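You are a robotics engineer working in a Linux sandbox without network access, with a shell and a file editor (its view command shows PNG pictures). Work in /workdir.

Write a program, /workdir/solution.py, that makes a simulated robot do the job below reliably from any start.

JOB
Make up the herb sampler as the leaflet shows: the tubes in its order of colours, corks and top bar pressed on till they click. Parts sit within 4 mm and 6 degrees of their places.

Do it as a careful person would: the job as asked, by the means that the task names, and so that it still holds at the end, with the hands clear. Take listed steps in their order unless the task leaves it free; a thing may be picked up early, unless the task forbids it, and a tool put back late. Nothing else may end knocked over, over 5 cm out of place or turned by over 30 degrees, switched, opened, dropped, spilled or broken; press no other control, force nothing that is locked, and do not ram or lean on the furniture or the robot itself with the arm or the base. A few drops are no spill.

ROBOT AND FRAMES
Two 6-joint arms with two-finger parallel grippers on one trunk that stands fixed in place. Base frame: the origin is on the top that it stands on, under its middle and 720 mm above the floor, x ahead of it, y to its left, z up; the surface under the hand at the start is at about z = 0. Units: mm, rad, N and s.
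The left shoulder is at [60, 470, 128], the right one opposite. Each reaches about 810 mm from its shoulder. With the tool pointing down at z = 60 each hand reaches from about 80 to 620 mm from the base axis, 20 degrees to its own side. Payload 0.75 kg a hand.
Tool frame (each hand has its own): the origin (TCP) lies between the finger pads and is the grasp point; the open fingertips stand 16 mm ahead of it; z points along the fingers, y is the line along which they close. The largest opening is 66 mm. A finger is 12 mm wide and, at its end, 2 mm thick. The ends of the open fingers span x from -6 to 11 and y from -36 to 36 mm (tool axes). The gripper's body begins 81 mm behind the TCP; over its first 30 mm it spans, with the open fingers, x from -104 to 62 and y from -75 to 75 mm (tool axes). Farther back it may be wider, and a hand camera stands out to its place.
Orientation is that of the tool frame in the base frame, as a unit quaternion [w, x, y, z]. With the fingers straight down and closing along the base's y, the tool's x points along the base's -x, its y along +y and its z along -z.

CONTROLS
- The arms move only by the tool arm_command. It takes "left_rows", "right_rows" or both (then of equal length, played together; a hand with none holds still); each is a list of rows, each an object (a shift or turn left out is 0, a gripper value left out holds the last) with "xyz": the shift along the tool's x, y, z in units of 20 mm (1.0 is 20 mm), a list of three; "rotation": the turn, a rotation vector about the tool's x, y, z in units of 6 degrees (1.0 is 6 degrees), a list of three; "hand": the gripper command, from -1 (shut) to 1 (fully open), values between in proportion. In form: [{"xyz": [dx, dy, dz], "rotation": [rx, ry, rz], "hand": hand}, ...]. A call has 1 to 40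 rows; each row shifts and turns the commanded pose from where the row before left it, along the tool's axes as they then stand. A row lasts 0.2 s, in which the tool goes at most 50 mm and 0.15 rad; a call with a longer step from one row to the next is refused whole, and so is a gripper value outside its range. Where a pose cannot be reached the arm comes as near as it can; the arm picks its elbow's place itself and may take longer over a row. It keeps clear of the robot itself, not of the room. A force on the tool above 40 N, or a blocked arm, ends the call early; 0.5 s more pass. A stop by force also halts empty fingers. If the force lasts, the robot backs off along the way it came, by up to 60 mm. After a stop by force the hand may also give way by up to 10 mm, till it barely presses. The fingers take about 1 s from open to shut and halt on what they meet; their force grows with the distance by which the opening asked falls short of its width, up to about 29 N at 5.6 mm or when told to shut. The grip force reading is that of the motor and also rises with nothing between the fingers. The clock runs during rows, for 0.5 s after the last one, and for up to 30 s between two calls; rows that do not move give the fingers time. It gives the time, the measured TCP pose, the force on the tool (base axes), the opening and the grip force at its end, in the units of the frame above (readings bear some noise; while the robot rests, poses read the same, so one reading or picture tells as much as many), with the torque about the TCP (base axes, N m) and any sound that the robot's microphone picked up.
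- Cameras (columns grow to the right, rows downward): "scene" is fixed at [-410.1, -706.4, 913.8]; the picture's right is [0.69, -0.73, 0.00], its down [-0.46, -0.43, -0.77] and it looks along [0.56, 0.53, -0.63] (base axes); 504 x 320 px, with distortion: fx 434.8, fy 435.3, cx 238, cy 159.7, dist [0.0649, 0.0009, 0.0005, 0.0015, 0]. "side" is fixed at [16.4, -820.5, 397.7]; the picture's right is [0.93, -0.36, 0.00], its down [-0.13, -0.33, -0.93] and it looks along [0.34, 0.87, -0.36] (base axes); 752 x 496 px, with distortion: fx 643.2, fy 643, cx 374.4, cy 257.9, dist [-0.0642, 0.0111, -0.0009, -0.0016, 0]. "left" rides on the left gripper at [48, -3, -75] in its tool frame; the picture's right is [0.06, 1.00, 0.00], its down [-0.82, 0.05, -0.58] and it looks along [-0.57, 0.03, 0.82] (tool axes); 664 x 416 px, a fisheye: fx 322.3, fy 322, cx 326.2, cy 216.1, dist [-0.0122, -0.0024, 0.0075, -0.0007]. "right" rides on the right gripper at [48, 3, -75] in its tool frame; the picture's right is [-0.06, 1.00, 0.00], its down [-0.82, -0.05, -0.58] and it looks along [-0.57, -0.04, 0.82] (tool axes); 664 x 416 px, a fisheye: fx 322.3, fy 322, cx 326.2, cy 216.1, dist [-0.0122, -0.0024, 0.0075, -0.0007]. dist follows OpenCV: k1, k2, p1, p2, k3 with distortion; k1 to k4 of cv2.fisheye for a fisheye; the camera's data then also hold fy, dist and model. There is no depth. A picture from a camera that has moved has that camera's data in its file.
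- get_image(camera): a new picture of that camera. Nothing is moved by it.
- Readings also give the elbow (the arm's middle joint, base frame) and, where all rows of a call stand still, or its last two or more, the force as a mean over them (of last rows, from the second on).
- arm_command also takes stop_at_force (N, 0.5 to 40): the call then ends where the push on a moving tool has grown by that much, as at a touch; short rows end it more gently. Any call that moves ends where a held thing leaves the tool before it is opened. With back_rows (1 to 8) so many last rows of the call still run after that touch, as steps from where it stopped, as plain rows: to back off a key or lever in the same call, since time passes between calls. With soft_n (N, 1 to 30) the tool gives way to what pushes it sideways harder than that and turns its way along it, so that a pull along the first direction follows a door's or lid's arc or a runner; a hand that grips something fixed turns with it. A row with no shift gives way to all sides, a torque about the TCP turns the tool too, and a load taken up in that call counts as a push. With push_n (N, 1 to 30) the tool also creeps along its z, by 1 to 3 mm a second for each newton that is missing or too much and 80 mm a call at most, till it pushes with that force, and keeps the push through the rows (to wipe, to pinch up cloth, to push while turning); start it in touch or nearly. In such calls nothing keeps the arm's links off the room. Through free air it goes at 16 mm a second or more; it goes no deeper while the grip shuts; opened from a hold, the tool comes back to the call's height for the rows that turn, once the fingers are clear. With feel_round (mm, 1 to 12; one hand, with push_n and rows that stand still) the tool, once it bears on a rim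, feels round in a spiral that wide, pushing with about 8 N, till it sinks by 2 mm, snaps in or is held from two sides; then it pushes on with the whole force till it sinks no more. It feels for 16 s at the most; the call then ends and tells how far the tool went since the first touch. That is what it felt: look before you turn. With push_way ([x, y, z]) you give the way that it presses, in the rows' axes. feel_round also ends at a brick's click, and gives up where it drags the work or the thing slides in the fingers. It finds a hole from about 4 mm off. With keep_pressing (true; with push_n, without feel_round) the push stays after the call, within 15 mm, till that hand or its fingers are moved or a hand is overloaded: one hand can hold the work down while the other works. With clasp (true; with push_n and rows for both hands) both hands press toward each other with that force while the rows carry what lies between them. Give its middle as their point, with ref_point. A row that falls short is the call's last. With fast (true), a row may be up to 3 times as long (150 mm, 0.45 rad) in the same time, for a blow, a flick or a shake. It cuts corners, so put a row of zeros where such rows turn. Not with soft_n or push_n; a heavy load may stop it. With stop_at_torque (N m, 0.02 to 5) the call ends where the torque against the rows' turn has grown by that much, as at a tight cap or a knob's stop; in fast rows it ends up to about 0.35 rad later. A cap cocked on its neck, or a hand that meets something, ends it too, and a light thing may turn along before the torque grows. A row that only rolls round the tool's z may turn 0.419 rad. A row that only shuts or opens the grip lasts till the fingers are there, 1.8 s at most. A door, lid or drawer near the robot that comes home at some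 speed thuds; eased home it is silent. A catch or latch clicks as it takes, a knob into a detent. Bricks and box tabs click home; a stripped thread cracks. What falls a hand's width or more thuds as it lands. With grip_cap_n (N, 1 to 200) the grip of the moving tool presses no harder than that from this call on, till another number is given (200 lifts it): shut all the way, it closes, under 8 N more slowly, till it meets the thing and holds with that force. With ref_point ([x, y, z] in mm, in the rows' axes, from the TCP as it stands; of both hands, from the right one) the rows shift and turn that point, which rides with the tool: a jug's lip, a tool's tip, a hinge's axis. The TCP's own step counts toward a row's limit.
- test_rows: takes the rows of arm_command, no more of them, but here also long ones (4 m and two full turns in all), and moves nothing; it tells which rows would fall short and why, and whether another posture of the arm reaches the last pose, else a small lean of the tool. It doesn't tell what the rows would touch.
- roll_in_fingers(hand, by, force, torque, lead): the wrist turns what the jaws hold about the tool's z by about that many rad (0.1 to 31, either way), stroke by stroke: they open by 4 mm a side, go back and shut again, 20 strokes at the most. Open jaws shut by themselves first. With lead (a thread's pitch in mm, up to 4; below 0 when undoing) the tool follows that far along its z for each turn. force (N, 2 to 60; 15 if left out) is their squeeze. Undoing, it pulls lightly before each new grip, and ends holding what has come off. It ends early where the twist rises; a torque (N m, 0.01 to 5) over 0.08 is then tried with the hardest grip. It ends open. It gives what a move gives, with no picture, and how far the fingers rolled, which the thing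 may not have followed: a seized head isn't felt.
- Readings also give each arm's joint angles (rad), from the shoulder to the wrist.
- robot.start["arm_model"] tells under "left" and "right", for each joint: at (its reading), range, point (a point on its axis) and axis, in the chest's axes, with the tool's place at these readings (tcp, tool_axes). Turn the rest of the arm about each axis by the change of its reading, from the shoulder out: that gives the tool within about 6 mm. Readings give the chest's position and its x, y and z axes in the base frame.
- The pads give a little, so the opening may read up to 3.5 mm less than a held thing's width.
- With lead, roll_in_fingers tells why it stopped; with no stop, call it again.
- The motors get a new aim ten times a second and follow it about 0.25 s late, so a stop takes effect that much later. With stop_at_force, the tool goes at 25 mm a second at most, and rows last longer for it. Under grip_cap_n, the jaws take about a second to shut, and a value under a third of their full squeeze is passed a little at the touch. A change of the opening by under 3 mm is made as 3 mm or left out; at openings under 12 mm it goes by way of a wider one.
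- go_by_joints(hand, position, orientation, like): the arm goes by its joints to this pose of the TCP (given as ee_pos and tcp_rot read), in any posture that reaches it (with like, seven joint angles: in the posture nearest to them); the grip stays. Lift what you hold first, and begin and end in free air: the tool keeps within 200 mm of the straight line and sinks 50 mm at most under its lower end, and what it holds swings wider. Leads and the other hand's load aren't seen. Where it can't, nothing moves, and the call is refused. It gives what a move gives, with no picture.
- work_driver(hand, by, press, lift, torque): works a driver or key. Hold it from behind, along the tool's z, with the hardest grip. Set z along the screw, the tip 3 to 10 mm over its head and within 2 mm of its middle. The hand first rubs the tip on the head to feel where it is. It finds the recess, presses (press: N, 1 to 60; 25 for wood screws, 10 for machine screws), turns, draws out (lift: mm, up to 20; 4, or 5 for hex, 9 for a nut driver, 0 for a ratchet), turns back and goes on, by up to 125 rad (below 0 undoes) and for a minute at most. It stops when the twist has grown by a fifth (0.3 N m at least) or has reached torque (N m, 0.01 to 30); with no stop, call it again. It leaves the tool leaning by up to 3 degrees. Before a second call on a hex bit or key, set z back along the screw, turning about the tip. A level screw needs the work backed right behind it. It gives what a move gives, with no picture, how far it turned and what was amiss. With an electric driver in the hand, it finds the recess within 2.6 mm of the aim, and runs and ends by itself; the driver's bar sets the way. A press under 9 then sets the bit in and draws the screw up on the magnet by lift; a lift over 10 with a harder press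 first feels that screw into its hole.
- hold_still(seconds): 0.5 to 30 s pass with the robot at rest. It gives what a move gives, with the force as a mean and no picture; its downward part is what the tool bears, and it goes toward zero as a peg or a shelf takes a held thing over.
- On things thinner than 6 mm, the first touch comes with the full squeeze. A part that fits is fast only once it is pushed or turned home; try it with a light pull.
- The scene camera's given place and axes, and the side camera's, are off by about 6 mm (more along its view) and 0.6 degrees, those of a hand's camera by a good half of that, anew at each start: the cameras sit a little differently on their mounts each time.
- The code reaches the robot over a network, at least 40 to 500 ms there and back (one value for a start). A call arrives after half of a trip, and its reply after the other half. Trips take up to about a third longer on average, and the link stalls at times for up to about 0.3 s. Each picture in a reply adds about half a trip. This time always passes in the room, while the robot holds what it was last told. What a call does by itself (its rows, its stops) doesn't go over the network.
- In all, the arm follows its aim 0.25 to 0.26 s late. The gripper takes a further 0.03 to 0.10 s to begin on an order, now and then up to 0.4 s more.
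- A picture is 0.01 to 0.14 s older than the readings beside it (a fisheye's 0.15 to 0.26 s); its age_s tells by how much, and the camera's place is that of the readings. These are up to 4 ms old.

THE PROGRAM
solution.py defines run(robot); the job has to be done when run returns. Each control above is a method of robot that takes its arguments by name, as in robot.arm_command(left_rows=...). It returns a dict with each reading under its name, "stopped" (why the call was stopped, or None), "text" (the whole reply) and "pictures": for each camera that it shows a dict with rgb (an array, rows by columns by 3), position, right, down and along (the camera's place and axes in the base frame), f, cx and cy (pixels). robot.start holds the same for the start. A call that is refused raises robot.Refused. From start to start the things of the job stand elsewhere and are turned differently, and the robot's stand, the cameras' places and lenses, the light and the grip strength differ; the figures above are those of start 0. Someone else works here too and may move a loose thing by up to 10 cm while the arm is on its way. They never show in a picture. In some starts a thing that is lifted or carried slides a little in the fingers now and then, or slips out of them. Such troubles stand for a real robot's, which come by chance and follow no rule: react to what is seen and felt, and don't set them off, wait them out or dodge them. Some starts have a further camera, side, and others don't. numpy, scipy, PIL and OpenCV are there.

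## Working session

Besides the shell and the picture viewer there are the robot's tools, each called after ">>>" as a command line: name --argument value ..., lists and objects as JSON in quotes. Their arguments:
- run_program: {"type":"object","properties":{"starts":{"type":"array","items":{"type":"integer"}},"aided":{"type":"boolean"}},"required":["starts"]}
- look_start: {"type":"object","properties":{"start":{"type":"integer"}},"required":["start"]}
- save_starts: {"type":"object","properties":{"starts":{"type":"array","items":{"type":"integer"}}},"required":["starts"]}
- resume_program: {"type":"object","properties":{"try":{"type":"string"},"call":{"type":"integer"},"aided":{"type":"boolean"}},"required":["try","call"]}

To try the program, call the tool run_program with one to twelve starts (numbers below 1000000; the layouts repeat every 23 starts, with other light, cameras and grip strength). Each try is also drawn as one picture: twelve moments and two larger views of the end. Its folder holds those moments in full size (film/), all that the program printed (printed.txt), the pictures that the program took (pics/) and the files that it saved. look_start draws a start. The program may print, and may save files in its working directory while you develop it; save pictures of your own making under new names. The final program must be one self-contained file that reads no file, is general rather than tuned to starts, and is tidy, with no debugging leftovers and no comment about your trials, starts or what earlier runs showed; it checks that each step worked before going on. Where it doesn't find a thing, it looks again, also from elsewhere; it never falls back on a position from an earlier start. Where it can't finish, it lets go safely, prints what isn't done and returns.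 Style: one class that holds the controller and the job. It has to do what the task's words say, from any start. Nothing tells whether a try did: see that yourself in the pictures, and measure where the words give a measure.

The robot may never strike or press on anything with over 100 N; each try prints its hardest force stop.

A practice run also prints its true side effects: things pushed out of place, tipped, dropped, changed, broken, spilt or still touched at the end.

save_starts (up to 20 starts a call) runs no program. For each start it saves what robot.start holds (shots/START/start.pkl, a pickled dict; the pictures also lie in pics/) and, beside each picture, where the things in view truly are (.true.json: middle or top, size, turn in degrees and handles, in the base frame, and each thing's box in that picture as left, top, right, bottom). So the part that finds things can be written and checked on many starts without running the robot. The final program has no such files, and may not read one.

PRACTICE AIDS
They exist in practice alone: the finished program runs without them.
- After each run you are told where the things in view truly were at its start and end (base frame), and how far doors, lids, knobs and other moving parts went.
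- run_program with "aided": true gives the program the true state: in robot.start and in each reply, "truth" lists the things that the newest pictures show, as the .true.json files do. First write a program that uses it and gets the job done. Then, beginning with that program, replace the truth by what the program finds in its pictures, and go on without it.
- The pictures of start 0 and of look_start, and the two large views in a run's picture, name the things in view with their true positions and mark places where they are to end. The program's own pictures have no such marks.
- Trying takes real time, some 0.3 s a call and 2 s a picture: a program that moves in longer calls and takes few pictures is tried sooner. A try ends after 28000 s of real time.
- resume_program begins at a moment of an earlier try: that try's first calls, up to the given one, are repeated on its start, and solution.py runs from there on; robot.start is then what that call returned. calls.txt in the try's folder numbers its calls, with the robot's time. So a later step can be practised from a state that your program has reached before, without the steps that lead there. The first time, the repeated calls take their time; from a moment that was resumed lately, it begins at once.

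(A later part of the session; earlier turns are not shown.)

```bash
cd /workdir/dev; cat src/a_head.py src/b_const.py src/d_ctrl.py; cat t117.py t110.py t112.py t113.py
```

```text
"""Makes up the herb sampler: six tubes in the leaflet's order, six corks, the top bar.

The hand cameras do all the measuring. Outlines of the known parts are fitted to the edges in
their pictures, and every sighting of the stand also calibrates the arm that took it.
Lengths are in mm and angles in rad; a pose is a 4 x 4 matrix in the base frame.
"""
from itertools import chain, product
from types import SimpleNamespace

import cv2
import numpy as np
from scipy import ndimage
from scipy.optimize import linear_sum_assignment
from scipy.spatial.transform import Rotation


# The kit. Each part has its origin in the middle of its underside and its z upward.
STAND_HALF, STAND_FOOT, STAND_TOP = (152.0, 40.0), 2.5, 40.0
STAND_PLAY = np.diag(np.square([0.5, 0.5, 0.7, 0.0025, 0.0025, 0.002]))
HOLES, HOLE_RADIUS, HOLE_FLOOR = 42.0 * (np.arange(6) - 2.5), 12.6, 10.0
POST_X, POST_RADIUS, POST_TOP = 138.0, 7.0, 134.0
PEG_RADIUS, PEG_TOP = 4.0, 146.0
TUBE_LENGTH, TUBE_BORE, HERB_TOP = 110.0, 10.7, 92.0
SLEEVE, SLEEVE_RADIUS = (44.0, 84.0), 12.7
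PLUG_LENGTH, PLUG_RADIUS, PLUG_END = 11.0, 10.1, 8.35
CORK_HEIGHT, CORK_RADIUS = 22.8, 13.45
CORK_SEAT = HOLE_FLOOR + TUBE_LENGTH - PLUG_LENGTH
# How a cork rests on the level, and how with one end on the edge of the board.
CORK_TILTS, CORK_PROPPED = np.radians([0, 68, 92, 180]), np.radians([50, 110])
BAR_HALF, BAR_HEIGHT = (152.0, 15.0), 16.0
TRAY_FLOOR, BLOCK_HALF = 6.0, np.array([85.0, 55.0, 13.0])
# How a fallen tube may rest: on what level, with what tilt and toward where.
TUBE_RESTS = [(z, 0, 0) for z in (0, TRAY_FLOOR, HOLE_FLOOR, 2 * BLOCK_HALF[2], STAND_TOP)]
TUBE_RESTS += product((0, 2 * BLOCK_HALF[2], STAND_TOP), [np.pi / 2], np.radians(np.arange(0, 360, 12)))
TUBE_RESTS += product([TRAY_FLOOR], np.radians([25, 45, 70, 112]), np.radians(np.arange(0, 360, 15)))
TABLE = (30, -540), (550, 1140)
# The leaflet leans away along its x. LEAFLET_ROW are the first and last sleeve of its finished picture.
LEAFLET_LENGTH, LEAFLET_WIDTH, LEAFLET_SLOPE = 328.0, 420.0, np.radians(54)
LEAFLET_ROW = np.array([(48.0, 65.0, 66.0), (40.0, -20.0, 55.0)])

# The robot.
JOINTS = [0, 1, 3, 4, 5, 6]
FINE_JOINTS = [1, 3, 4, 5]
STIFFNESS = np.array([43.0, 265.0, 227.0, 10.0, 37.0, 10.4]) * 1000
SURPLUS = 0.01
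WRIST_REACH, ELBOW_FOLD = 596.0, 2.8
FULL_OPENING = 66.0
PAD, TIP = np.array([3.5, 0.0, 10.5]), np.array([7.0, 0.0, 15.8])
CAMERA, CLEAR_SIGHT = np.array([48.0, 0.0, -75.0]), np.array([-0.24, 0.0, 0.97])
FINGER_EDGES = (((12.6, 10.6, -4.2), (8.4, 2.4, 15.8), 14),
                ((8.4, 0.0, 15.8), (-1.2, 0.0, 15.8), 6),
                ((-1.2, 0.0, 15.8), (-16.0, 4.1, -24.2), 20))
FINGER_BORDER = np.array([(-40, 11, -72), (-16, 4.1, -24.2), (-1.2, 0, 15.8), (8.4, 0, 15.8),
                          (8.4, 2.4, 15.8), (15, 16, -17), (21, 20, -30), (22, 60, -32), (22, 200, -32)])
# Balls (x, y, z, radius) that fill a shut finger, and the rest of the hand.
FINGER_BALLS = np.array([(1, 1.5, 14, 2.2), (6.5, 1.5, 14, 2.2), (-1, 3.5, 6, 3.5), (8, 3.5, 6, 3.5),
                         (-3, 6.5, -5, 5), (9.5, 6.5, -5, 5), (-6, 10.5, -18, 7), (12.5, 10.5, -18, 7),
                         (-8, 15, -33, 9.5), (17, 15, -33, 9.5), (-9, 17, -50, 10.5), (8, 17, -50, 10.5),
                         (26, 17, -50, 10.5), (-3, 17, -66, 10), (18, 17, -66, 10)])
HAND_BALLS = np.array([(x, y, -88, 15) for x in (-10, 17) for y in np.linspace(-62, 62, 9)]
                      + [(46, 0, -81, 16), (-45, 0, -112, 20), (-86, 6, -109, 20), (-86, -6, -109, 20),
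                         (-75, 0, -135, 25), (0, 0, -135, 40), (0, 0, -190, 45)])
POLE = (60.0, 0.0), 42.0
BODY_MARGIN, CLUTTER_HEIGHT = 8.0, 38.0
# Grips to choose from; how much wider than a part the fingers open, and how far it is first lifted.
LEANS, ROLLS = np.radians([-48, -42, -34, -22, -10, 0, 10, 18, 26, 34, 42, 50]), np.radians([0, -7, 7, -13, 13])
BAR_GRIPS = (0, 50, -50, 90, -90, 120, -120, 144, -144)
TAKE, LET_GO, LIFT = 19.0, 13.0, 36.0
STEEPEST = 0.95
PRESSES = (5, 10, 14, 18, 21, 24, 26, 28)
# Where the left hand looks from: x, y, z, facing and lean (degrees). The right hand's are mirrored.
PARKING = (290, 370, 240, 0, 0)
STAND_VIEWS = ((250, 90, 250, 0, 0), (310, 150, 220, -50, 0), (200, 50, 200, -10, 15), (250, 250, 240, -10, 0))
LEAFLET_VIEWS = ((370, 60, 200, 0, 40), (250, 90, 250, 0, 0), (370, 190, 200, 0, 40),
                 (320, 10, 200, -15, 35), (330, 300, 200, -10, 35))
TABLE_VIEWS = ((310, 330, 250, 0, 0), (250, 350, 230, 0, 15), (380, 210, 220, 0, 0), (300, 440, 230, -40, 10),
               (380, 350, 220, -20, 0), (260, 230, 230, 30, 10), (310, 150, 220, -50, 0), (250, 90, 250, 0, 0),
               (370, 40, 210, -10, 22), (190, 230, 230, -30, 0), (190, 90, 230, -70, 0), (430, 150, 210, -80, 10))
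# The same in the stand's frame, for watching the top bar.
BAR_VIEWS = ((150, 65, 235, 0, 22), (180, 70, 235, -12, 24), (210, 75, 240, -25, 25), (200, 110, 230, -20, 32),
             (170, 25, 255, 0, 8))
# Looks at the stand: at which of its x, with what facing and lean, and from how far.
GAZES = ((40, 0, 3, 260), (0, -15, 25, 280), (60, -50, 5, 250), (90, 25, 15, 240), (110, -25, 30, 260),
         (30, -75, 15, 250), (100, -35, 12, 240), (130, 0, 22, 250), (140, -60, 25, 260), (70, -5, 35, 300))
UP = np.array([0.0, 0.0, 1.0])


class Trouble(Exception):
    """A step did not work."""


class NoWay(Trouble):
    """A hand cannot get to a pose; it has not moved."""


class HerbSampler:
    """The controller of both arms, what they have seen, and the job."""

    def __init__(self, robot):
        self.robot = robot
        self.reading = robot.start
        self.left, self.right = self.make_arm("left", 1, 0), self.make_arm("right", -1, 12)
        self.arms = self.left, self.right
        # Per arm six joint offsets and six of the camera's mount; then the stand's x, y and yaw.
        self.state = np.zeros(27)
        self.state[[2, 14, 26]] = 0.014, 0.014, np.pi / 2
        per_arm = [0.012, 0.008, 0.01, 0.025, 0.025, 0.05, 3, 3, 5, 0.005, 0.005, 0.005]
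        self.doubt = spread(*per_arm, *per_arm, 100, 100, 1)
        self.random = np.random.default_rng(0)
        # The loose parts that are known, the places to fill, other things to keep clear of,
        # and where the corks stood on their board.
        self.parts, self.places, self.fixtures, self.board = [], [], {}, []
        # The stretch of y in which parts were seen, and the votes for the side of the label plate.
        self.span, self.plate = (0, 0), 0
        # The part last reached for, and the point where one went missing.
        self.recent, self.lost = None, None
        # Whether the stand has to be looked for, and whether it has been found during this step.
        self.stand_lost, self.stand_sure = True, False
        self.clicked, self.setbacks, self.margin = False, 0, BODY_MARGIN

    # ------------------------------------------------------------ moving

    def make_arm(self, name, side, first):
        start = self.robot.start
        model, chest = start["arm_model"][name], np.array(start["chest position"], float)
        axes = Rotation.from_matrix(np.transpose(model["tool_axes"])).as_matrix()
        arm = SimpleNamespace(
            name=name, side=side, offsets=slice(first, first + 6),
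            mounting=slice(first + 6, first + 12), at=np.array(model["at"])[JOINTS],
            limits=np.array(model["range"])[JOINTS].T, axes=unit(np.array(model["axis"])[JOINTS]),
            points=np.array(model["point"])[JOINTS] + chest,
            tool=make_pose(chest + model["tcp"], axes), trim=np.zeros((2, 6)),
            mount=None, grey=None, load=None)
        arm.wrist, arm.limits[1, 2] = apply(inverse(arm.tool), arm.points[4]), ELBOW_FOLD
        arm.aim = self.read_pose(arm)
        return arm

    def call(self, control, **arguments):
        """Uses one of the robot's controls, listens for a click and minds what the hands hold."""
        try:
            self.reading = control(**arguments)
        except self.robot.Refused as refusal:
            raise NoWay(f"the robot refuses: {refusal}") from refusal
        self.clicked |= "snap" in self.reading["text"]
        for arm in self.arms if self.reading.get("stopped") else ():
            arm.aim = self.read_pose(arm)
        for arm in self.arms:
            if arm.load and self.opening(arm) < arm.load.width - 7:
                name, arm.load, self.lost = arm.load.kind.name, None, self.pose(arm)[:3, 3]
                raise Trouble(f"the {name} has slipped out of the fingers")
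        if self.reading.get("stopped"):
            raise Trouble(self.reading["stopped"])

    def read_pose(self, arm):
        w, *xyz = self.reading[arm.name + "_tcp_rot"]
        return make_pose(self.reading[arm.name + "_ee_pos"], Rotation.from_quat([*xyz, w]).as_matrix())

    def opening(self, arm):
        return self.reading[arm.name + "_opening"]

    def joints(self, arm):
        """The true joint angles: those of the read pose plus the calibrated offsets."""
        coarse = np.array(self.reading[arm.name + "_joint angles"])[JOINTS]
        fine = solve_joints(arm, self.read_pose(arm), coarse)
        return (coarse if fine is None else fine) + self.state[arm.offsets]

    def pose(self, arm):
        return forward(arm, self.joints(arm))[0]

    def anchor(self, arm):
        """Makes the arm's aim known again, by ordering it to where it is."""
        here = self.read_pose(arm)
        middle, _ = friction_band(arm, here)
        aim = forward(arm, self.joints(arm) - self.state[arm.offsets] + middle)[0]
        *xyz, w = Rotation.from_matrix(aim[:3, :3]).as_quat()
        believed, arm.aim = arm.aim, aim
        try:
            self.call(self.robot.go_by_joints, hand=arm.name, position=aim[:3, 3].tolist(),
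                      orientation=[float(v) for v in (w, *xyz)], like=self.reading[arm.name + "_joint angles"])
        except NoWay:
            arm.aim = believed

    def send(self, arm, aims, opening=None):
        """Plays a chain of aims as rows."""
        rows = []
        for aim in aims:
            step = gap(aim, arm.aim)
            parts = int(max(np.linalg.norm(step[:3]) / 49, np.linalg.norm(step[3:]) / 0.149)) + 1
            for _ in range(parts):
                local = step.reshape(2, 3) @ arm.aim[:3, :3] / parts
                rows.append({"xyz": (local[0] / 20).tolist(),
                             "rotation": (np.degrees(local[1]) / 6).tolist()})
                arm.aim = nudge(arm.aim, step / parts)
        if opening is not None:
            rows[0]["hand"] = 2 * opening / FULL_OPENING - 1
        for first in range(0, len(rows), 40):
            self.call(self.robot.arm_command, **{arm.name + "_rows": rows[first:first + 40]})

    def move(self, arm, *goals, speed=32.0, opening=None, free=True):
        """Goes through the goals in straight lines, each joint's aim led across its friction band."""
        first = self.joints(arm)
        poses = [pose for leg in zip((self.pose(arm), *goals), goals) for pose in trace(arm, *leg, speed)]
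        angles = follow(arm, poses, first)
        if angles is None:
            raise NoWay(f"the {arm.name} arm does not reach {goals[-1][:3, 3].round()}")
        aims, way, turning_point = [], np.zeros(6), first
        for pose, q in zip(poses, angles):
            way = np.where(abs(q - turning_point) > 6e-4, np.sign(q - turning_point), way)
            turning_point = np.where(way * (q - turning_point) > 0, q, turning_point)
            middle, half = friction_band(arm, pose)
            lead = way * half + np.where(way > 0, arm.trim[1], np.where(way < 0, arm.trim[0], 0))
            aims.append(forward(arm, q - self.state[arm.offsets] + middle + lead)[0])
        rest = forward(arm, q - self.state[arm.offsets] + middle + arm.trim.mean(0))[0]
        self.send(arm, aims + [aims[-1], rest], opening)
        if free:
            miss = np.clip(q - self.joints(arm), -0.006, 0.006)
            arm.trim = np.clip(arm.trim + 0.3 * miss * [way < 0, way > 0], -0.012, 0.012)

    def aimed(self, arm):
        """The joint angles to which the motors are pulling."""
        q = solve_joints(arm, arm.aim, self.joints(arm))
        if q is None:
            raise Trouble(f"the {arm.name} arm is overstretched")
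        return q + self.state[arm.offsets]

    def lead(self, arm, *angles):
        """Aims the motors at each set of joint angles in turn, and waits for the last."""
        aims = [forward(arm, q - self.state[arm.offsets])[0] for q in angles]
        self.send(arm, aims + aims[-1:])

    def miss(self, arm, point, goal):
        """What a point of the tool lacks of where the goal pose has it, in x, y, z, and the tool in yaw."""
        here = self.pose(arm)
        return np.r_[apply(goal, point) - apply(here, point), gap(goal, here)[5]]

    def fine_step(self, arm, point, change):
        """The turns of the shoulder and the light wrist joints that make this change of x, y, z and yaw."""
        here, jacobian = forward(arm, self.joints(arm))
        link, step = lever(here[:3, 3], apply(here, point)) @ jacobian, np.zeros(6)
        step[FINE_JOINTS] = np.linalg.solve(link[[0, 1, 2, 5]][:, FINE_JOINTS], change)
        return step

    def ease(self, arm, point, goal):
        """Takes a point of the tool a short way. Friction holds the waist and elbow, so it does not wander."""
        miss, (middle, half) = self.miss(arm, point, goal), friction_band(arm, goal)
        miss[2] *= abs(miss[2]) > 1.0
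        rest, down = self.joints(arm) + middle + arm.trim.mean(0), -np.sign(miss[2])
        aim = np.clip(self.aimed(arm), rest - half - SURPLUS, rest + half + SURPLUS)
        aim[1] += down * max(0, half[1] - down * (aim - rest)[1])
        rows = int(np.linalg.norm(miss) / 2) + 2
        self.lead(arm, *np.linspace(aim, aim + self.fine_step(arm, point, miss), rows)[1:])

    def settle(self, arm, point, goal, within):
        for _ in range(6):
            miss = self.miss(arm, point, goal)
            if np.hypot(*miss[:2]) < within and abs(miss[2]) < 2 and abs(miss[3]) < within / 100:
                return
            self.ease(arm, point, goal)

    def wring(self, arm, point, angle):
        """Twists the tool to and fro about the upright through a point of it, and keeps pushing as it did."""
        aim, step = self.aimed(arm), self.fine_step(arm, point, (0, 0, 0, angle))
        self.lead(arm, *(aim + part * step for part in (1, 0, -1, 0) * 2))

    def set_opening(self, arm, opening):
        self.send(arm, [arm.aim], opening)

    def lower(self, arm, most):
        """Sinks until something bears the hand up, by `most` at the most."""
        goal = self.pose(arm)
        for _ in range(int(most / 6)):
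            goal = shifted(goal, -6 * UP)
            self.move(arm, goal, speed=4, free=False)
            if self.pose(arm)[2, 3] - goal[2, 3] > 4.5:
                return

    def press(self, arm, point, floor):
        """Bears straight down with a point of the tool, harder and harder, until it clicks or passes `floor`.

        Each soft joint is led as far as the force bends it, and the shoulder across its friction too.
        """
        here, jacobian = forward(arm, self.joints(arm))
        give = -(lever(here[:3, 3], apply(here, point)) @ jacobian)[2] / STIFFNESS
        middle, half = friction_band(arm, here)
        free, drift = self.aimed(arm), np.zeros(4)
        for force in PRESSES:
            free += self.fine_step(arm, point, drift * (1, 1, 0, 0))
            free[1] = (self.joints(arm) + middle + half + arm.trim[1])[1]
            self.lead(arm, *np.linspace(self.aimed(arm), free + force * give, 4)[1:])
            drift = self.miss(arm, point, here)
            if self.clicked or np.hypot(*drift[:2]) > 6 or apply(self.pose(arm), point)[2] < floor:
                break
        free[1] -= 2 * half[1]
        self.lead(arm, *np.linspace(free + force * give, free, 4))

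from off import *
def ends(eye):
    o=bar_outline(eye);return o[(abs(o[:,0])>130)&((abs(o[:,1])<14.9))]
R=Run('045_start194');v=R.view(R.at(535));H=R.H;H.track_stand(v);seat=H.stand()@H.places[-1].seat
prior=play(seat,seat,6,1.5,3,.025,.025,.01)
for x in range(-90,91,9):
    f=fit(v,bar_outline,shifted(seat,x*seat[:3,0]),prior,(6,4,3,2));e=fit(v,ends,f.pose,prior*1e-4,(2,))
    print(x,round((f.pose-seat)[:3,3]@seat[:3,0],1),f.hits,round(f.share,2),e.hits,round(e.share,2),end=' | ')
"""collect views of the bar with the pose that was (rightly) found"""
from off import *
import re
def one(d):
    if not os.path.exists(d+'/log.pkl'): return []
    try: R=Run(d)
    except Exception as e: return []
    out=[];bar=False
    for line in open(d+'/log.txt'):
        if 'take ' in line: bar='top bar' in line
        m=re.search(r'(locate|load|measure) v(\d+) (.*)',line)
        if not m or not ('top bar' in line or m[1]=='load' and bar): continue
        if 'None' in line or 'False' in line: continue
        k=R.at(int(m[2]))
        if k+1>=len(R.views) and m[1]!='measure': continue
        v=R.view(k);H=R.H
        if m[1]=='locate':
            part=H.loose(BAR)[0];guess=part.pose;H.locate(v,part);pose=part.pose;what='locate'
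        elif m[1]=='load':
            arm=[a for a in H.arms if a.load][0]
            if v.arm is not arm: H.track_stand(v)
            H.setbacks=0;guess=H.pose(arm)@arm.load.held;H.check_load(v,arm);pose=H.pose(arm)@arm.load.held;what='own' if v.arm is arm else 'watch'
        else:
            H.track_stand(v);pose=H.measure(v,H.places[-1]);guess=H.stand()@H.places[-1].seat;what='measure'
            if pose is None: continue
        out.append(dict(run=os.path.basename(d),k=k,num=v.number,what=what,pose=pose,guess=guess,state=H.state.copy()))
    return out
if __name__=='__main__':
    ds=sorted(d for r in ('027','030','031','035','037','045') for d in glob.glob('/workdir/runs/%s_*'%r))
    out=sum(pmap(one,ds),[]);pickle.dump(out,open('bars.pkl','wb'))
    from collections import Counter;print(Counter(o['what'] for o in out))
"""bar views: with the true guess nothing may slide; with a slid guess the truth must come back"""
from off import *
B=pickle.load(open('bars.pkl','rb'))
def one(run):
    R=Run(run);out=[];rng=np.random.default_rng(1)
    for b in [b for b in B if b['run']==run]:
        for x in (0,rng.uniform(12,100),-rng.uniform(12,100)):
            v=R.view(b['k']);H=R.H;H.state=b['state'].copy();H.place(v);pose=b['pose'];H.setbacks=0
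            guess=shifted(b['guess'],x*pose[:3,0])
            if b['what']=='locate':
                part=H.loose(BAR)[0];part.pose=guess;got=part.pose if H.locate(v,part) else None
            elif b['what']=='measure':
                pl=H.places[-1];pl.seat=inverse(H.stand())@guess;got=H.measure(v,pl)
            else:
                arm=[a for a in H.arms if a.load][0];arm.load.held=inverse(H.pose(arm))@guess
                got=H.pose(arm)@arm.load.held if H.check_load(v,arm) else None
            out.append((b['what'],run,b['num'],round(x),None if got is None else ((got-pose)[:3,3]@pose[:3,:3]).round(1)))
    return out
if __name__=='__main__':
    res=sum(pmap(one,sorted({b['run'] for b in B})),[])
    for what in ('locate','own','watch','measure'):
        for zero in (True,False):
            rs=[r for r in res if r[0]==what and (r[3]==0)==zero];none=[r for r in rs if r[4] is None];bad=[r for r in rs if r[4] is not None and np.linalg.norm(r[4])>(2 if zero else 8)]
            print(what,'true guess' if zero else 'slid guess',len(rs),'none',len(none),'bad',len(bad),' '.join('%s:%d x%d%s'%(r[1][-8:].replace('start',''),r[2],r[3],r[4].tolist()) for r in bad[:9]))
"""own view of the held bar, old and new, against the watcher (free along the bar)"""
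from off import *
B=pickle.load(open('bars.pkl','rb'))
def one(run):
    R=Run(run);out=[];bs=[b for b in B if b['run']==run]
    for b,w in zip(bs,bs[1:]):
        if b['what']!='own' or w['what']!='watch': continue
        v=R.view(w['k']);H=R.H;H.state=w['state'].copy();H.place(v);arm=[a for a in H.arms if a.load][0]
        f=fit(v,bar_outline,w['pose'],play(w['pose'],w['pose'],10,.3,1,.005,.01,.001),(9,6,4,3,2));ref=inverse(H.pose(arm))@f.pose
        v=R.view(b['k']);H.state=b['state'].copy();H.place(v);arm=[a for a in H.arms if a.load][0];H.setbacks=0;T=inverse(H.pose(arm))
        H.check_load(v,arm);d=lambda p:round(float((p-ref)[:3,3]@ref[:3,0]),1)
        out.append((run[-8:].replace('start',''),b['num'],d(T@b['guess']),d(T@b['pose']),d(arm.load.held),round(f.share,2)))
    return out
if __name__=='__main__':
    res=sum(pmap(one,sorted({b['run'] for b in B})),[]);a=np.array([r[2:5] for r in res])
    print(len(a),'rms guess/old/new',np.sqrt((a**2).mean(0)).round(2),'median',np.median(abs(a),0))
    for r in res:
        if abs(r[3]-r[4])>1 or abs(r[4])>3: print(r)
```

```bash
cd /workdir/dev; cat src/c_geom.py
```

```text
# ---------------------------------------------------------------- poses

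def unit(v):
    return v / (np.linalg.norm(v, axis=-1, keepdims=True) + 1e-12)


def turn(vector):
    return cv2.Rodrigues(np.array(vector, float))[0]


def make_pose(position=(0, 0, 0), rotation=np.eye(3)):
    pose = np.eye(4)
    pose[:3, :3], pose[:3, 3] = rotation, position
    return pose


def level_pose(x, y, z, yaw=0.0):
    return make_pose((x, y, z), turn(yaw * UP))


def inverse(pose):
    return make_pose(-pose[:3, :3].T @ pose[:3, 3], pose[:3, :3].T)


def apply(pose, points):
    return np.asarray(points, float) @ pose[:3, :3].T + pose[:3, 3]


def nudge(pose, step):
    """The pose shifted by step[:3] and turned about its origin by step[3:], in outer axes."""
    return make_pose(pose[:3, 3] + step[:3], turn(step[3:]) @ pose[:3, :3])


def shifted(pose, shift):
    return make_pose(pose[:3, 3] + shift, pose[:3, :3])


def gap(to, start):
    """The step with which nudge takes one pose to another."""
    rotation = Rotation.from_matrix(to[:3, :3] @ start[:3, :3].T).as_rotvec()
    return np.r_[to[:3, 3] - start[:3, 3], rotation]


def heading(vector):
    return float(np.arctan2(vector[1], vector[0]))


def direction(angle):
    return np.array([np.cos(angle), np.sin(angle), 0.0])


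def wrapped(angle):
    return (angle + np.pi) % (2 * np.pi) - np.pi


def tool_axes(facing, lean=0.0, roll=0.0):
    """Fingers down, the camera looking toward `facing`, the fingertips leant that way by `lean`."""
    flip = np.diag([-1.0, 1.0, -1.0])
    return turn(facing * UP) @ turn((roll, 0, 0)) @ turn((0, -lean, 0)) @ flip


def spread(*sigmas):
    return np.diag(np.square(np.array(sigmas, float)))


def lever(origin, point):
    """Turns a step about `origin` into the same step about `point`."""
    return np.block([[np.eye(3), np.cross(np.eye(3), point - origin).T], [np.zeros((3, 3)), np.eye(3)]])


def play(pose, frame, *sigmas):
    """The covariance of a part's step when it has this much play in the axes of `frame`."""
    link = lever(frame[:3, 3], pose[:3, 3]) @ np.kron(np.eye(2), frame[:3, :3])
    return link @ spread(*sigmas) @ link.T


def distance_to(points, solids):
    """From each point to the nearest solid: (pose of its middle, half sizes, rounding of its sides)."""
    nearest, columns = np.inf, np.reshape(points, (-1, 3)).T.copy()
    for pose, half, rounding in solids:
        x, y, z = abs(pose[:3, :3].T @ (columns - pose[:3, 3:])) - half[:, None]
        side = np.sqrt(x.clip(0) ** 2 + y.clip(0) ** 2) - rounding + np.maximum(x, y).clip(None, 0)
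        outside = np.sqrt(side.clip(0) ** 2 + z.clip(0) ** 2)
        nearest = np.minimum(nearest, outside + np.maximum(side, z).clip(None, 0))
    return np.broadcast_to(nearest, columns.shape[1:]).reshape(points.shape[:-1]).copy()


# ---------------------------------------------------------------- arm kinematics

def forward(arm, q):
    """The tool's pose at these joint angles, and its Jacobian."""
    rotation, offset, axes, points = np.eye(3), np.zeros(3), [], []
    for axis, point, angle in zip(arm.axes, arm.points, q - arm.at):
        axes.append(rotation @ axis)
        points.append(rotation @ point + offset)
        rotation = rotation @ turn(axis * angle)
        offset = points[-1] - rotation @ point
    pose = make_pose(offset, rotation) @ arm.tool
    return pose, np.c_[np.cross(axes, pose[:3, 3] - points), axes].T


def stretch(arm, pose):
    """How far the wrist is from the shoulder."""
    return np.linalg.norm(apply(pose, arm.wrist) - arm.points[1])


def twist(arm, pose):
    """How far the hand faces to the left of the line from the shoulder."""
    return wrapped(heading(pose[:3, 1]) - np.pi / 2 - heading(pose[:3, 3] - arm.points[1]))


def lean_of(pose):
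    return float(np.arctan2(-pose[2, 0], -pose[2, 2]))


def backed(pose, distance):
    return shifted(pose, -distance * pose[:3, 2])


def lookout(arm, place):
    x, y, z, facing, lean = place
    return make_pose((x, arm.side * y, z), tool_axes(arm.side * np.radians(facing), np.radians(lean)))


def gaze(arm, point, facing, lean, distance):
    """The tool pose whose camera sees a point clear of the fingers; degrees, mirrored for the right hand."""
    axes = tool_axes(arm.side * np.radians(facing), np.radians(lean))
    return make_pose(point - axes @ (CAMERA + distance * CLEAR_SIGHT), axes)


def trace(arm, start, goal, speed, ease=True):
    """The poses of a straight move, `speed` mm apart at the most, that starts and ends gently."""
    swing = wrapped(heading(goal[:3, 3] - arm.points[1]) - heading(start[:3, 3] - arm.points[1]))
    yaw = twist(arm, goal) - twist(arm, start) + swing
    step = gap(make_pose(goal[:3, 3], turn(-yaw * UP) @ goal[:3, :3]), start)
    length = max(np.linalg.norm(step[:3]) / speed, (np.linalg.norm(step[3:]) + abs(yaw)) / min(0.125, speed / 120))
    rows = np.arange(int(length + (3.2 if ease else 1)))
    paces = np.minimum(1, np.minimum((rows + 1) / 2, 0.15 * 2.4 ** np.minimum(rows[::-1], 3))) ** ease
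    return [nudge(nudge(start, part * step), np.r_[0, 0, 0, 0, 0, part * yaw])
            for part in np.cumsum(paces) / paces.sum()]


def follow(arm, poses, q=None, reserve=0.1):
    """Joint angles along a chain of poses, or None.

    The reserve keeps the wrist bent by so much, and the forearm clear of the pole between the arms.
    """
    if q is None:
        q = arm.at.copy()
        q[0] += arm.axes[0, 2] * (heading(poses[0][:3, 3] - arm.points[1]) - heading(arm.tool[:3, 3] - arm.points[1]))
        q[5] += arm.axes[5, 2] * (twist(arm, poses[0]) - twist(arm, arm.tool))
    angles = []
    for pose in poses:
        x, y, _ = apply(pose, arm.wrist) - (*POLE[0], 0)
        if stretch(arm, pose) > WRIST_REACH + 4 or arm.side * y < 0 and x < 250 * reserve:
            return None
        q = solve_joints(arm, pose, q)
        if q is None or (q < arm.limits[0] + 0.08).any() or (q > arm.limits[1] - 0.08).any() or q[4] < reserve:
            return None
        angles.append(q)
    return angles


def solve_joints(arm, pose, q):
    """The joint angles next to q that give this pose, or None."""
    q = np.array(q, float)
    for _ in range(40):
        here, jacobian = forward(arm, q)
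        step = np.linalg.lstsq(jacobian, gap(pose, here), rcond=None)[0]
        q += step / max(1.0, abs(step).max() / 0.3)
        if abs(step).max() < 2e-3:
            return q
    return None


def friction_band(arm, pose):
    """Middle and half width of the lead that each joint's aim needs before the joint slides."""
    radius = np.linalg.norm(apply(pose, 0.7 * arm.wrist)[:2] - arm.points[1][:2])
    middle = np.array([0.0, -0.048 * radius, -5.5, 0.0, 1.0, 0.0])
    half = np.array([3.0, 7.0 + 0.019 * radius, 6.5, 2.5, 4.0, 3.0])
    return middle / 1000, half / 1000


# ---------------------------------------------------------------- pictures

def project(lens, points):
    """Pixels of points in a fisheye camera's frame."""
    radius = np.hypot(points[..., 0], points[..., 1]) + 1e-9
    angle = np.arctan2(radius, points[..., 2])
    scale = angle * np.polyval(lens.bend, angle * angle) / radius
    return lens.centre + lens.focal * points[..., :2] * scale[..., None]


def pixels_of(view, points):
    return project(view.lens, apply(inverse(view.pose), points))


def rays_of(view, pixels):
    """Unit directions, in the base frame, in which these pixels look."""
    flat = (np.atleast_2d(pixels) - view.lens.centre) / view.lens.focal
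    angle = bent = np.linalg.norm(flat, axis=1)
    for _ in range(6):
        angle = bent / np.polyval(view.lens.bend, angle * angle)
    return np.c_[np.sin(angle)[:, None] * unit(flat), np.cos(angle)] @ view.pose[:3, :3].T


def on_level(view, pixels, z):
    rays, eye = rays_of(view, pixels), view.pose[:3, 3]
    return eye + rays * ((z - eye[2]) / np.minimum(rays[:, 2], -1e-3))[:, None]


def sample(image, pixels):
    grid = pixels.reshape(len(pixels), -1, 2).astype(np.float32)
    values = cv2.remap(image, grid, None, cv2.INTER_LINEAR)
    return values.reshape(pixels.shape[:-1] + image.shape[2:])


def top_view(view, z, corner, size, cell):
    """Grid points on the level z and the pixels that show them."""
    x, y = np.meshgrid(*(c + np.arange(0, s, cell) for c, s in zip(corner, size)), indexing="ij")
    points = np.dstack([x, y, np.full_like(x, z, dtype=float)])
    return points, pixels_of(view, points)


def behind(points, eye, rods):
    """Which points are hidden from the eye by one of the rods (end, end, radius)."""
    hidden, sight = np.zeros(len(points), bool), points - eye
    for start, end, radius in rods:
        axis, offset = end - start, start - eye
        along = np.full(len(points), 0.5)
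        for _ in range(4):
            part = ((offset + along[:, None] * axis) * sight).sum(1) / (sight * sight).sum(1)
            nearest = np.clip(part, 0, 1)[:, None] * sight - offset
            along = np.clip(nearest @ axis / (axis @ axis), 0, 1)
        hidden |= np.linalg.norm(nearest - along[:, None] * axis, axis=1) < radius
    return hidden


# ---------------------------------------------------------------- outlines
# An outline is an array of rows (point, tangent) in the frame of its part, as seen from `eye`.

def line(start, end, count):
    start, end = np.array(start, float), np.array(end, float)
    steps = (np.arange(count)[:, None] + 0.5) / count
    return np.c_[start + steps * (end - start), np.tile(unit(end - start), (count, 1))]


def ring(centre, radius, count):
    angles = 2 * np.pi * np.arange(count) / count
    cos, sin, zero = np.cos(angles), np.sin(angles), np.zeros(count)
    return np.c_[centre + radius * np.c_[cos, sin, zero], -sin, cos, zero]


def arc(middle, z, radius, span, count):
    """Part of a level ring about the z axis, `span` to either side of the heading `middle`."""
    angles = middle + np.linspace(-span, span, count)
    cos, sin, zero = np.cos(angles), np.sin(angles), np.zeros(count)
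    return np.c_[radius * cos, radius * sin, zero + z, -sin, cos, zero]


def flanks(eye, x, low, high, count):
    """The two sides of an upright cone at (x, 0); low and high are each (z, radius)."""
    to_eye = eye[:2] - (x, 0)
    radius = low[1] + (high[1] - low[1]) * (eye[2] - low[0]) / (high[0] - low[0])
    if np.linalg.norm(to_eye) < 1.15 * abs(radius):
        return np.zeros((0, 6))
    half = np.arccos(radius / np.linalg.norm(to_eye))
    sides = [direction(heading(to_eye) + sign * half) for sign in (1, -1)]
    return np.vstack([line((x, 0, low[0]) + low[1] * side, (x, 0, high[0]) + high[1] * side, count)
                      for side in sides])


def box_outline(eye, half, bottom, top, spacing):
    corners = np.array([(1, -1), (1, 1), (-1, 1), (-1, -1), (1, -1)]) * half
    edges = []
    for start, end in zip(corners, corners[1:]):
        count = max(4, int(np.linalg.norm(end - start) / spacing))
        edges.append(line((*start, top), (*end, top), count))
        middle = (start + end) / 2
        if unit(middle) @ unit(eye - (*middle, top))[:2] > 0.3:
            edges.append(line((*start, bottom), (*end, bottom), count // 2))
    return np.vstack(edges)


def stand_outline(eye):
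    parts = [box_outline(eye, STAND_HALF, STAND_FOOT, STAND_TOP, 7)]
    parts += [ring((x, 0, STAND_TOP), HOLE_RADIUS, 20) for x in HOLES]
    for x in (-POST_X, POST_X):
        parts.append(flanks(eye, x, (STAND_TOP + 6, POST_RADIUS), (POST_TOP - 4, POST_RADIUS), 12))
        parts.append(flanks(eye, x, (POST_TOP + 4, PEG_RADIUS), (PEG_TOP - 2, PEG_RADIUS), 3))
    return np.vstack(parts)


def tube_outline(eye):
    near, (low, high) = heading(eye), SLEEVE
    parts = [flanks(eye, 0, (low + 2, SLEEVE_RADIUS), (high - 2, SLEEVE_RADIUS), 14),
             arc(near, low, SLEEVE_RADIUS, 1.2, 16), arc(near, high, SLEEVE_RADIUS, 1.2, 16),
             arc(near, TUBE_LENGTH, TUBE_BORE, 0.9, 12)]
    if eye[2] > TUBE_LENGTH:
        parts += [arc(near + np.pi, HERB_TOP, TUBE_BORE, 1.0, 16), arc(near + np.pi, TUBE_LENGTH, TUBE_BORE, 1.0, 8)]
    else:
        parts.append(arc(near, HERB_TOP, TUBE_BORE, 1.0, 12))
    return np.vstack(parts)


def cork_outline(eye):
    outline = np.vstack([
        ring((0, 0, 0), PLUG_END, 24), flanks(eye, 0, (2.5, PLUG_RADIUS), (10, PLUG_RADIUS), 5),
        ring((0, 0, PLUG_LENGTH), CORK_RADIUS, 36), ring((0, 0, CORK_HEIGHT), CORK_RADIUS, 36),
        flanks(eye, 0, (PLUG_LENGTH + 1, CORK_RADIUS), (CORK_HEIGHT - 1, CORK_RADIUS), 5)])
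    sight = outline[:, None, :3] + unit(eye - outline[:, :3])[:, None] * np.arange(1, 26)[:, None]
    radius = np.interp(sight[..., 2], [0, 2, PLUG_LENGTH, PLUG_LENGTH + 0.01, CORK_HEIGHT],
                       [PLUG_END, PLUG_RADIUS, PLUG_RADIUS, CORK_RADIUS, CORK_RADIUS], 0, 0)
    return outline[(np.hypot(sight[..., 0], sight[..., 1]) > radius - 0.3).all(1)]


def bar_outline(eye):
    ends = [line((x, -13, BAR_HEIGHT), (x, 13, BAR_HEIGHT), 6) for x in (-BAR_HALF[0], BAR_HALF[0])]
    holes = [ring((x, 0, BAR_HEIGHT), PEG_RADIUS, 12) for x in (-POST_X, POST_X)]
    return np.vstack([box_outline(eye, BAR_HALF, 0.5, BAR_HEIGHT, 6), *ends, *holes])


def finger_outline(opening):
    edges = []
    for side in (1, -1):
        for *ends, count in FINGER_EDGES:
            start, end = ((np.array(ends) + (0, opening / 2, 0)) * (1, side, 1))[::side]
            edges.append(line(start + 0.1 * (end - start), end - 0.1 * (end - start), count))
    return np.vstack(edges)


def in_picture(view, pose, outline):
    """The outline's points in the camera's frame, their pixels and the normals there."""
    to_camera = inverse(view.pose) @ pose
    points = apply(to_camera, outline[:, :3])
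    pixels = project(view.lens, points)
    along = unit(project(view.lens, points + 0.1 * outline[:, 3:] @ to_camera[:3, :3].T) - pixels)
    return points, pixels, along[:, ::-1] * (1, -1)


def find_edges(view, pixels, normals, width):
    """Along each normal, the offset of the most likely edge and whether there is one."""
    offsets = np.arange(-width - 1, width + 1.01, 0.5)
    spots = pixels[:, None] + offsets[:, None] * normals[:, None]
    along = (normals[:, ::-1] * (1, -1))[:, None]
    profile = sum(sample(view.smooth, spots + k * along) for k in (-1, 0, 1)) / 3
    slope = np.linalg.norm(profile[:, 2:] - profile[:, :-2], axis=2)
    before, at, after = slope[:, :-2], slope[:, 1:-1], slope[:, 2:]
    offsets = offsets[2:-2]
    ridges = (at >= before) & (at >= after) & (at > view.grain)
    score = np.sqrt(at) * ridges * np.exp(-0.5 * (offsets / (0.9 * width)) ** 2)
    best = np.arange(len(pixels)), score.argmax(1)
    curve = np.minimum(before[best] - 2 * at[best] + after[best], -1e-9)
    return offsets[best[1]] + 0.25 * (before[best] - after[best]) / curve, score[best] > 0


def fit(view, shape, guess, prior, widths, rods=(), start=None, noise=1.0):
    """Fits a part's outline to a picture. The prior is the covariance of the step from `guess`."""
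    pose, stiffness = guess if start is None else start, np.linalg.inv(prior)
    eye, axes = view.pose[:3, 3], view.pose[:3, :3]
    result = SimpleNamespace(pose=guess, doubt=prior, hits=0, share=0.0)
    for width in widths:
        outline = shape(apply(inverse(pose), eye))
        _, pixels, normals = in_picture(view, pose, outline)
        seen = sample(view.clear, pixels) > 0.9
        seen &= ~behind(apply(pose, outline[:, :3]), eye, rods)
        if seen.sum() < 8:
            return result
        outline, pixels, normals = outline[seen], pixels[seen], normals[seen]
        offsets, found = find_edges(view, pixels, normals, width)
        edges = pixels + offsets[:, None] * normals
        for _ in range(3):
            points, pixels, _ = in_picture(view, pose, outline)
            misses = ((edges - pixels) * normals).sum(1)
            moved = project(view.lens, points + 0.01 * axes[:, None]) - pixels
            slopes = (moved * normals).sum(2).T / 0.01
            slopes = np.c_[slopes, np.cross(outline[:, :3] @ pose[:3, :3].T, slopes)]
            weights = found / (1 + (misses / max(0.5, width / 4)) ** 2) / noise ** 2
            doubt = np.linalg.inv(slopes.T * weights @ slopes + stiffness)
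            pose = nudge(pose, doubt @ (slopes.T * weights @ misses - stiffness @ gap(pose, guess)))
    hits = int((found & (abs(misses) < 0.9)).sum())
    return SimpleNamespace(pose=pose, doubt=doubt, hits=hits, share=hits / len(found))


def merit(found):
    """How good a cork's fit is. One on its head also fits as a lower one that stands upright, so it counts more."""
    return found.share * min(found.hits, 40) * (1.2 if tilt_of(found.pose) > 3 and found.share > 0.8 else 1)


def best_placing(evidence, patches, yaws, cell):
    """Where on a top view a pattern of patches (x, y, half sizes, weight) collects most evidence."""
    reach = int(max(np.hypot(abs(x) + a, abs(y) + b) for x, y, a, b, _ in patches) / cell) + 1
    grid = cell * np.mgrid[-reach:reach + 1, -reach:reach + 1]
    best = (-np.inf,)
    for yaw in yaws:
        u, v = np.tensordot(turn(-yaw * UP)[:2, :2], grid, 1)
        pattern = np.zeros(u.shape, np.float32)
        for x, y, a, b, weight in patches:
            pattern[(abs(u - x) <= a) & (abs(v - y) <= b)] = weight
        score = cv2.filter2D(evidence, -1, pattern, borderType=cv2.BORDER_CONSTANT)
        index = np.unravel_index(score.argmax(), score.shape)
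        best = max(best, (score[index] / abs(pattern).sum(), index, yaw))
    return best


def peaks(score, size, least, most):
    """Indices of the highest local maxima."""
    found = np.argwhere((score == ndimage.maximum_filter(score, size)) & (score > least))
    return sorted(map(tuple, found), key=lambda index: -score[index])[:most]


def hue_gap(one, other):
    return abs(wrapped(heading(one) - heading(other)))


# ---------------------------------------------------------------- the loose parts
# width: what the gripper reads on it; grip: the height at which it is held; depth: how far it goes in;
# rise: how high over its seat it is brought; steepest: the hand's greatest lean there; wring: how far it
# may be twisted to ease it in; turns: in how many ways round it fits; lies: its tilt on its side;
# shadow, balls: its bulk.

TUBE = SimpleNamespace(
    name="tube", outline=tube_outline, half=np.array([0, 0, TUBE_LENGTH / 2]), rounding=SLEEVE_RADIUS,
    width=24.0, grip=98.0, depth=STAND_TOP - HOLE_FLOOR, rise=52, steepest=0.8, wring=0.1, turns=24,
    lies=np.pi / 2, shadow=14.5, balls=np.array([(0, 0, z, SLEEVE_RADIUS) for z in range(10, 101, 15)]))
CORK = SimpleNamespace(
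    name="cork", outline=cork_outline, half=np.array([0, 0, CORK_HEIGHT / 2]), rounding=CORK_RADIUS,
    width=26.0, grip=17.0, depth=PLUG_LENGTH, rise=30, steepest=0.48, wring=0.13, turns=24,
    lies=CORK_TILTS[2], shadow=15.0, balls=np.array([(0, 0, 10.0, 11.0), (0, 0, 14.0, 14.0)]))
BAR = SimpleNamespace(
    name="top bar", outline=bar_outline, half=np.array([*BAR_HALF, BAR_HEIGHT / 2]), rounding=0.0,
    width=29.0, grip=10.0, depth=PEG_TOP - POST_TOP, rise=30, steepest=0.5, wring=0.02, turns=2,
    shadow=18.0, balls=np.array([(x, y, 8, 8) for x in range(-144, 145, 12) for y in (-7, 7)]))


def make_place(kind, name, x, z, colour=None):
    """A place in the stand's frame. It is filled once its part is in it, and done once that is checked."""
    return SimpleNamespace(kind=kind, name=name, seat=level_pose(x, 0, z), colour=colour,
                           filled=False, presses=0, done=False)


def middle_of(kind, pose):
    return apply(pose, kind.half * UP)


def same_part(one, other):
    """Whether two sightings of one kind are of the same part."""
    apart = np.linalg.norm(middle_of(one.kind, one.pose) - middle_of(one.kind, other.pose))
    alike = one.kind is TUBE and hue_gap(one.colour, other.colour) < (0.25 if apart < 45 else 0.14)
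    return one.kind is BAR or apart < 22 or alike


def tilt_of(pose):
    return float(np.arccos(np.clip(pose[2, 2], -1, 1)))


def leaning(pose):
    """Whether a tube neither stands nor lies."""
    return 0.15 < abs(pose[2, 2]) < 0.98


def lowest(kind, pose):
    """The height of the lowest point of a tube or cork."""
    rims = ((0, PLUG_END), (PLUG_LENGTH, CORK_RADIUS)) if kind is CORK else ((0, kind.rounding),)
    return min(apply(pose, z * UP)[2] - radius * np.sin(tilt_of(pose))
               for z, radius in (*rims, (2 * kind.half[2], kind.rounding)))


def resting(kind, spot, level, tilt=0.0, toward=0.0):
    """The pose of a part whose middle is over `spot` and whose top is tilted toward a heading."""
    pose = make_pose(rotation=turn(toward * UP) @ turn((0, tilt, 0)))
    return shifted(pose, np.r_[spot[:2] - middle_of(kind, pose)[:2], level - lowest(kind, pose)])


def solid_of(kind, pose):
    return pose @ make_pose(kind.half * UP), kind.half, kind.rounding


def spins(pose, count=24):
    """A pose and the same turned about its own z, in equal steps."""
    return [pose @ level_pose(0, 0, 0, 2 * np.pi * k / count) for k in range(count)]


def hand_balls(opening):
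    finger = FINGER_BALLS + (0, opening / 2, 0, 0)
    return np.vstack([finger, finger * (1, -1, 1, 1), HAND_BALLS])


def room(poses, balls, solids, margin):
    """For each tool pose, the least distance from the balls to the solids and, but for fingers, the table.

    The body of the hand strays farther than the fingers do, so a margin is taken off its distance.
    """
    poses, fingers = np.array(poses), 2 * len(FINGER_BALLS)
    points = balls[:, :3] @ poses[..., :3, :3].swapaxes(-1, -2) + poses[..., None, :3, 3]
    distances = distance_to(points, solids)
    distances[..., fingers:fingers + len(HAND_BALLS)] -= margin
    distances[..., fingers:] = np.minimum(distances[..., fingers:], points[..., fingers:, 2] - TRAY_FLOOR)
    return (distances - balls[:, 3]).min(-1)
```

```bash
cd /workdir/dev; grep -n "top bar" /workdir/runs/045_start194/log.txt | head -20; awk '/take top bar/{f=1} f' /workdir/runs/045_start194/log.txt | cut -c1-170 | head -70; cat e32.py; ls /workdir/runs/045_start194/ | head -30
```

```text
42:[50 83s]     find_bars v50 -> [top bar([445.2, 143.8, 8.6] t0)]
436:[485 833s] > put top bar
438:[488 838s] > take top bar([445.2, 143.8, 8.6] t0) plan(L [269, 10, -13, 0] c19)
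439:[491 844s]     locate v491 top bar([445.7, 148.8, 15.3] t1) -> True
459:[517 889s] > inspect top bar
461:[519 890s]     measure v519 top bar [-0.3, -0.6, 0.1][-0.6, 0.0, 0.0]
462:[519 890s] > thumb top bar 0
474:[531 911s] TROUBLE in thumb top bar 0 : stopped in row 4 (left hand): the force on the tool passed its limit at 40 N (the readings are from after the stop); the commanded pose is now the measured one
476:[533 913s] > put top bar
477:[533 913s] > inspect top bar
479:[535 914s]     measure v535 top bar [4.4, 44.8, -0.4][0.1, 0.1, -0.1]
480:[535 914s] TROUBLE in put top bar : top bar sits askew
482:[537 916s] > put top bar
484:[540 920s] > take top bar([355.5, 60.4, 141.6] t0) plan(L [265, 18, 0, 0] c5)
485:[543 924s]     locate v543 top bar([350.6, 13.8, 142.4] t0) -> True
486:[543 924s] TROUBLE in take top bar([355.5, 60.4, 141.6] t0) plan(L [265, 18, 0, 0] c5) : the top bar has moved
488:[545 926s] > put top bar
490:[549 937s] > take top bar([350.6, 13.8, 142.4] t0) plan(R [85, 18, 0, 0] c5)
491:[552 940s]     locate v552 top bar([351.3, 17.4, 140.7] t0) -> True
905:[1078 1924s] TROUBLE in survey_stand  : the top bar has slipped out of the fingers
[488 838s] > take top bar([445.2, 143.8, 8.6] t0) plan(L [269, 10, -13, 0] c19)
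[491 844s]     locate v491 top bar([445.7, 148.8, 15.3] t1) -> True
[493 848s]     opening 0 29.9 32.9
[496 852s]     load v496 L True [-1.3, -0.1, 7.7][-0.3, -1.9, -0.8]
[497 857s]     carry L [[350.8, 15.3, 134.0] [350.8, 15.3, 134.0]] 30 0.50 -> 0
[497 857s] > insert L [0.0, 0.0, 134.0]
[499 858s]     load v499 L True [-0.5, 0.1, 0.3][-0.2, -0.2, -0.1]
[503 865s]     track v503 [-0.1, 0.1, 0.1][-0.0, -0.0, 0.0] fit(101 0.78)
[503 865s]     load v503 R True [-0.9, 0.2, -0.2][-0.2, 1.2, -0.0]
[504 868s]       ease [-1.3, -0.1, 0.1, -0.2] -> [-0.7, 0.3, 0.0, -0.2]
[505 869s]       ease [-0.7, 0.3, 0.0, -0.2] -> [-0.6, 0.3, -0.2, -0.2]
[506 870s]       ease [-0.6, 0.3, -0.2, -0.2] -> [3.2, -0.3, -0.0, 0.4]
[507 871s]       ease [3.2, -0.3, -0.0, 0.4] -> [-0.5, -0.7, -1.4, 0.2]
[508 872s]       ease [-0.5, -0.7, -1.4, 0.2] -> [-1.9, 1.1, -1.4, 0.1]
[509 874s]       ease [-1.9, 1.1, -1.4, 0.1] -> [-0.2, 0.4, 0.2, 0.3]
[510 875s]       ease [-0.2, 0.4, -8.8, 0.3] -> [1.9, -1.2, -1.1, -0.5]
[511 877s]       ease [1.9, -1.2, -6.0, -0.5] -> [1.5, -1.2, -3.0, -0.1]
[512 880s]       wring [0.2, 0.1, -0.2, 0.3]
[513 881s]       ease [1.3, -1.3, -4.4, -0.4] -> [-0.4, -0.8, -4.5, -0.5]
[514 884s]       wring [0.3, -0.4, -3.5, 0.0]
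[516 886s]     opening 42.30 42.2 0.1
[517 889s] > inspect top bar
[519 890s]     track v519 [0.1, 0.1, -0.0][-0.0, -0.0, 0.0] fit(59 0.89)
[519 890s]     measure v519 top bar [-0.3, -0.6, 0.1][-0.6, 0.0, 0.0]
[519 890s] > thumb top bar 0
[523 898s]     track v523 [-0.1, 0.1, 0.0][-0.0, 0.0, -0.0] fit(24 1.00)
[524 900s]       ease [-0.4, 0.1, -4.6, 0.3] -> [0.3, 0.7, -1.4, 0.3]
[525 902s]       ease [0.3, 0.7, -10.4, 0.3] -> [-0.0, -0.4, -3.6, -1.0]
[525 902s]     touch [0.4, -0.0, 152.6] lean 17
[526 903s]       pressed [-0.2, -0.0, -0.2] [9.5, 0.7, 11.6]
[527 905s]       pressed [-0.6, 0.0, -0.3] [8.0, 0.8, 14.0]
[528 906s]       pressed [-0.6, 0.1, -0.2] [1.7, -0.1, 13.4]
[529 908s]       pressed [-0.8, 0.1, -0.3] [16.5, -0.2, 24.4]
[530 909s]       pressed [-0.9, 0.0, -0.4] [15.9, 0.5, 26.5]
[531 911s] SOUND heard: snap
[531 911s] STOPPED arm_command stopped in row 4 (left hand): the force on the tool passed its limit at 40 N (the readings are from after the stop); the commanded pose is 
[531 911s] TROUBLE in thumb top bar 0 : stopped in row 4 (left hand): the force on the tool passed its limit at 40 N (the readings are from after the stop); the commanded
[531 911s] > recover 
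[533 913s] > put top bar
[533 913s] > inspect top bar
[535 914s]     track v535 [-0.1, -0.1, 0.0][-0.0, 0.0, -0.0] fit(26 0.96)
[535 914s]     measure v535 top bar [4.4, 44.8, -0.4][0.1, 0.1, -0.1]
[535 914s] TROUBLE in put top bar : top bar sits askew
[535 914s] > recover 
[537 916s] > put top bar
[540 920s]     track v540 [0.0, -0.0, -0.0][-0.0, 0.0, 0.0] fit(51 0.85)
[540 920s] > take top bar([355.5, 60.4, 141.6] t0) plan(L [265, 18, 0, 0] c5)
[543 924s]     locate v543 top bar([350.6, 13.8, 142.4] t0) -> True
[543 924s] TROUBLE in take top bar([355.5, 60.4, 141.6] t0) plan(L [265, 18, 0, 0] c5) : the top bar has moved
[543 924s] > recover 
[545 926s] > put top bar
[549 937s]     track v549 [0.1, 0.2, -0.0][0.0, 0.0, 0.0] fit(51 0.82)
[549 937s] > take top bar([350.6, 13.8, 142.4] t0) plan(R [85, 18, 0, 0] c5)
[552 940s]     locate v552 top bar([351.3, 17.4, 140.7] t0) -> True
[554 945s]       ease [0.8, -0.5, 3.2, -0.2] -> [0.6, 0.5, 3.6, -0.4]
[555 946s]       ease [0.6, 0.5, 3.6, -0.4] -> [-0.7, -0.4, -0.3, 0.5]
[556 948s]     opening 0 29.0 33.0
[559 951s]     load v559 R True [-0.6, -0.1, -0.5][-0.1, 0.1, -0.0]
[560 954s]     carry R [[351.2, 15.5, 134.0] [351.2, 15.5, 134.0]] 30 0.50 -> 0
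[560 954s] > insert R [0.0, 0.0, 134.0]
[562 955s]     load v562 R True [-0.2, -0.0, 0.1][0.1, -0.0, -0.0]
[566 961s]     track v566 None None
[566 961s] TROUBLE in insert R [0.0, 0.0, 134.0] : the stand is not where it was
[566 961s] > recover 
[568 963s] > survey_stand 
[572 971s]     track v572 None None
[572 971s]     find_stand v572 -> None
[575 977s]     track v575 None None
[575 977s]     find_stand v575 -> None
[578 982s]     track v578 None None


def run(robot):
    L = pickle.load(open("/workdir/runs/036_start148/log.pkl", "rb"))
    H = resumed(robot, "/workdir/runs/036_start148", "604")
    e = [e for e in L["views"] if e["number"] == 626][0]
    restore(H, e["world"]); H.state, H.doubt = e["state"], e["doubt"]
    H.recover()
    def work():
        for place in H.places:
            if not place.done: H.persist(H.put, place)
        H.persist(H.clear_away)
    guarded(H, work)
calls.txt
cp_000.pkl
cp_006.pkl
cp_018.pkl
cp_031.pkl
cp_041.pkl
cp_050.pkl
cp_054.pkl
cp_082.pkl
cp_103.pkl
cp_134.pkl
cp_158.pkl
cp_184.pkl
cp_210.pkl
cp_243.pkl
cp_289.pkl
cp_326.pkl
cp_357.pkl
cp_436.pkl
cp_485.pkl
cp_885.pkl
cp_end.pkl
film
film.png
log.pkl
log.txt
pics
printed.txt
solution.py
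```

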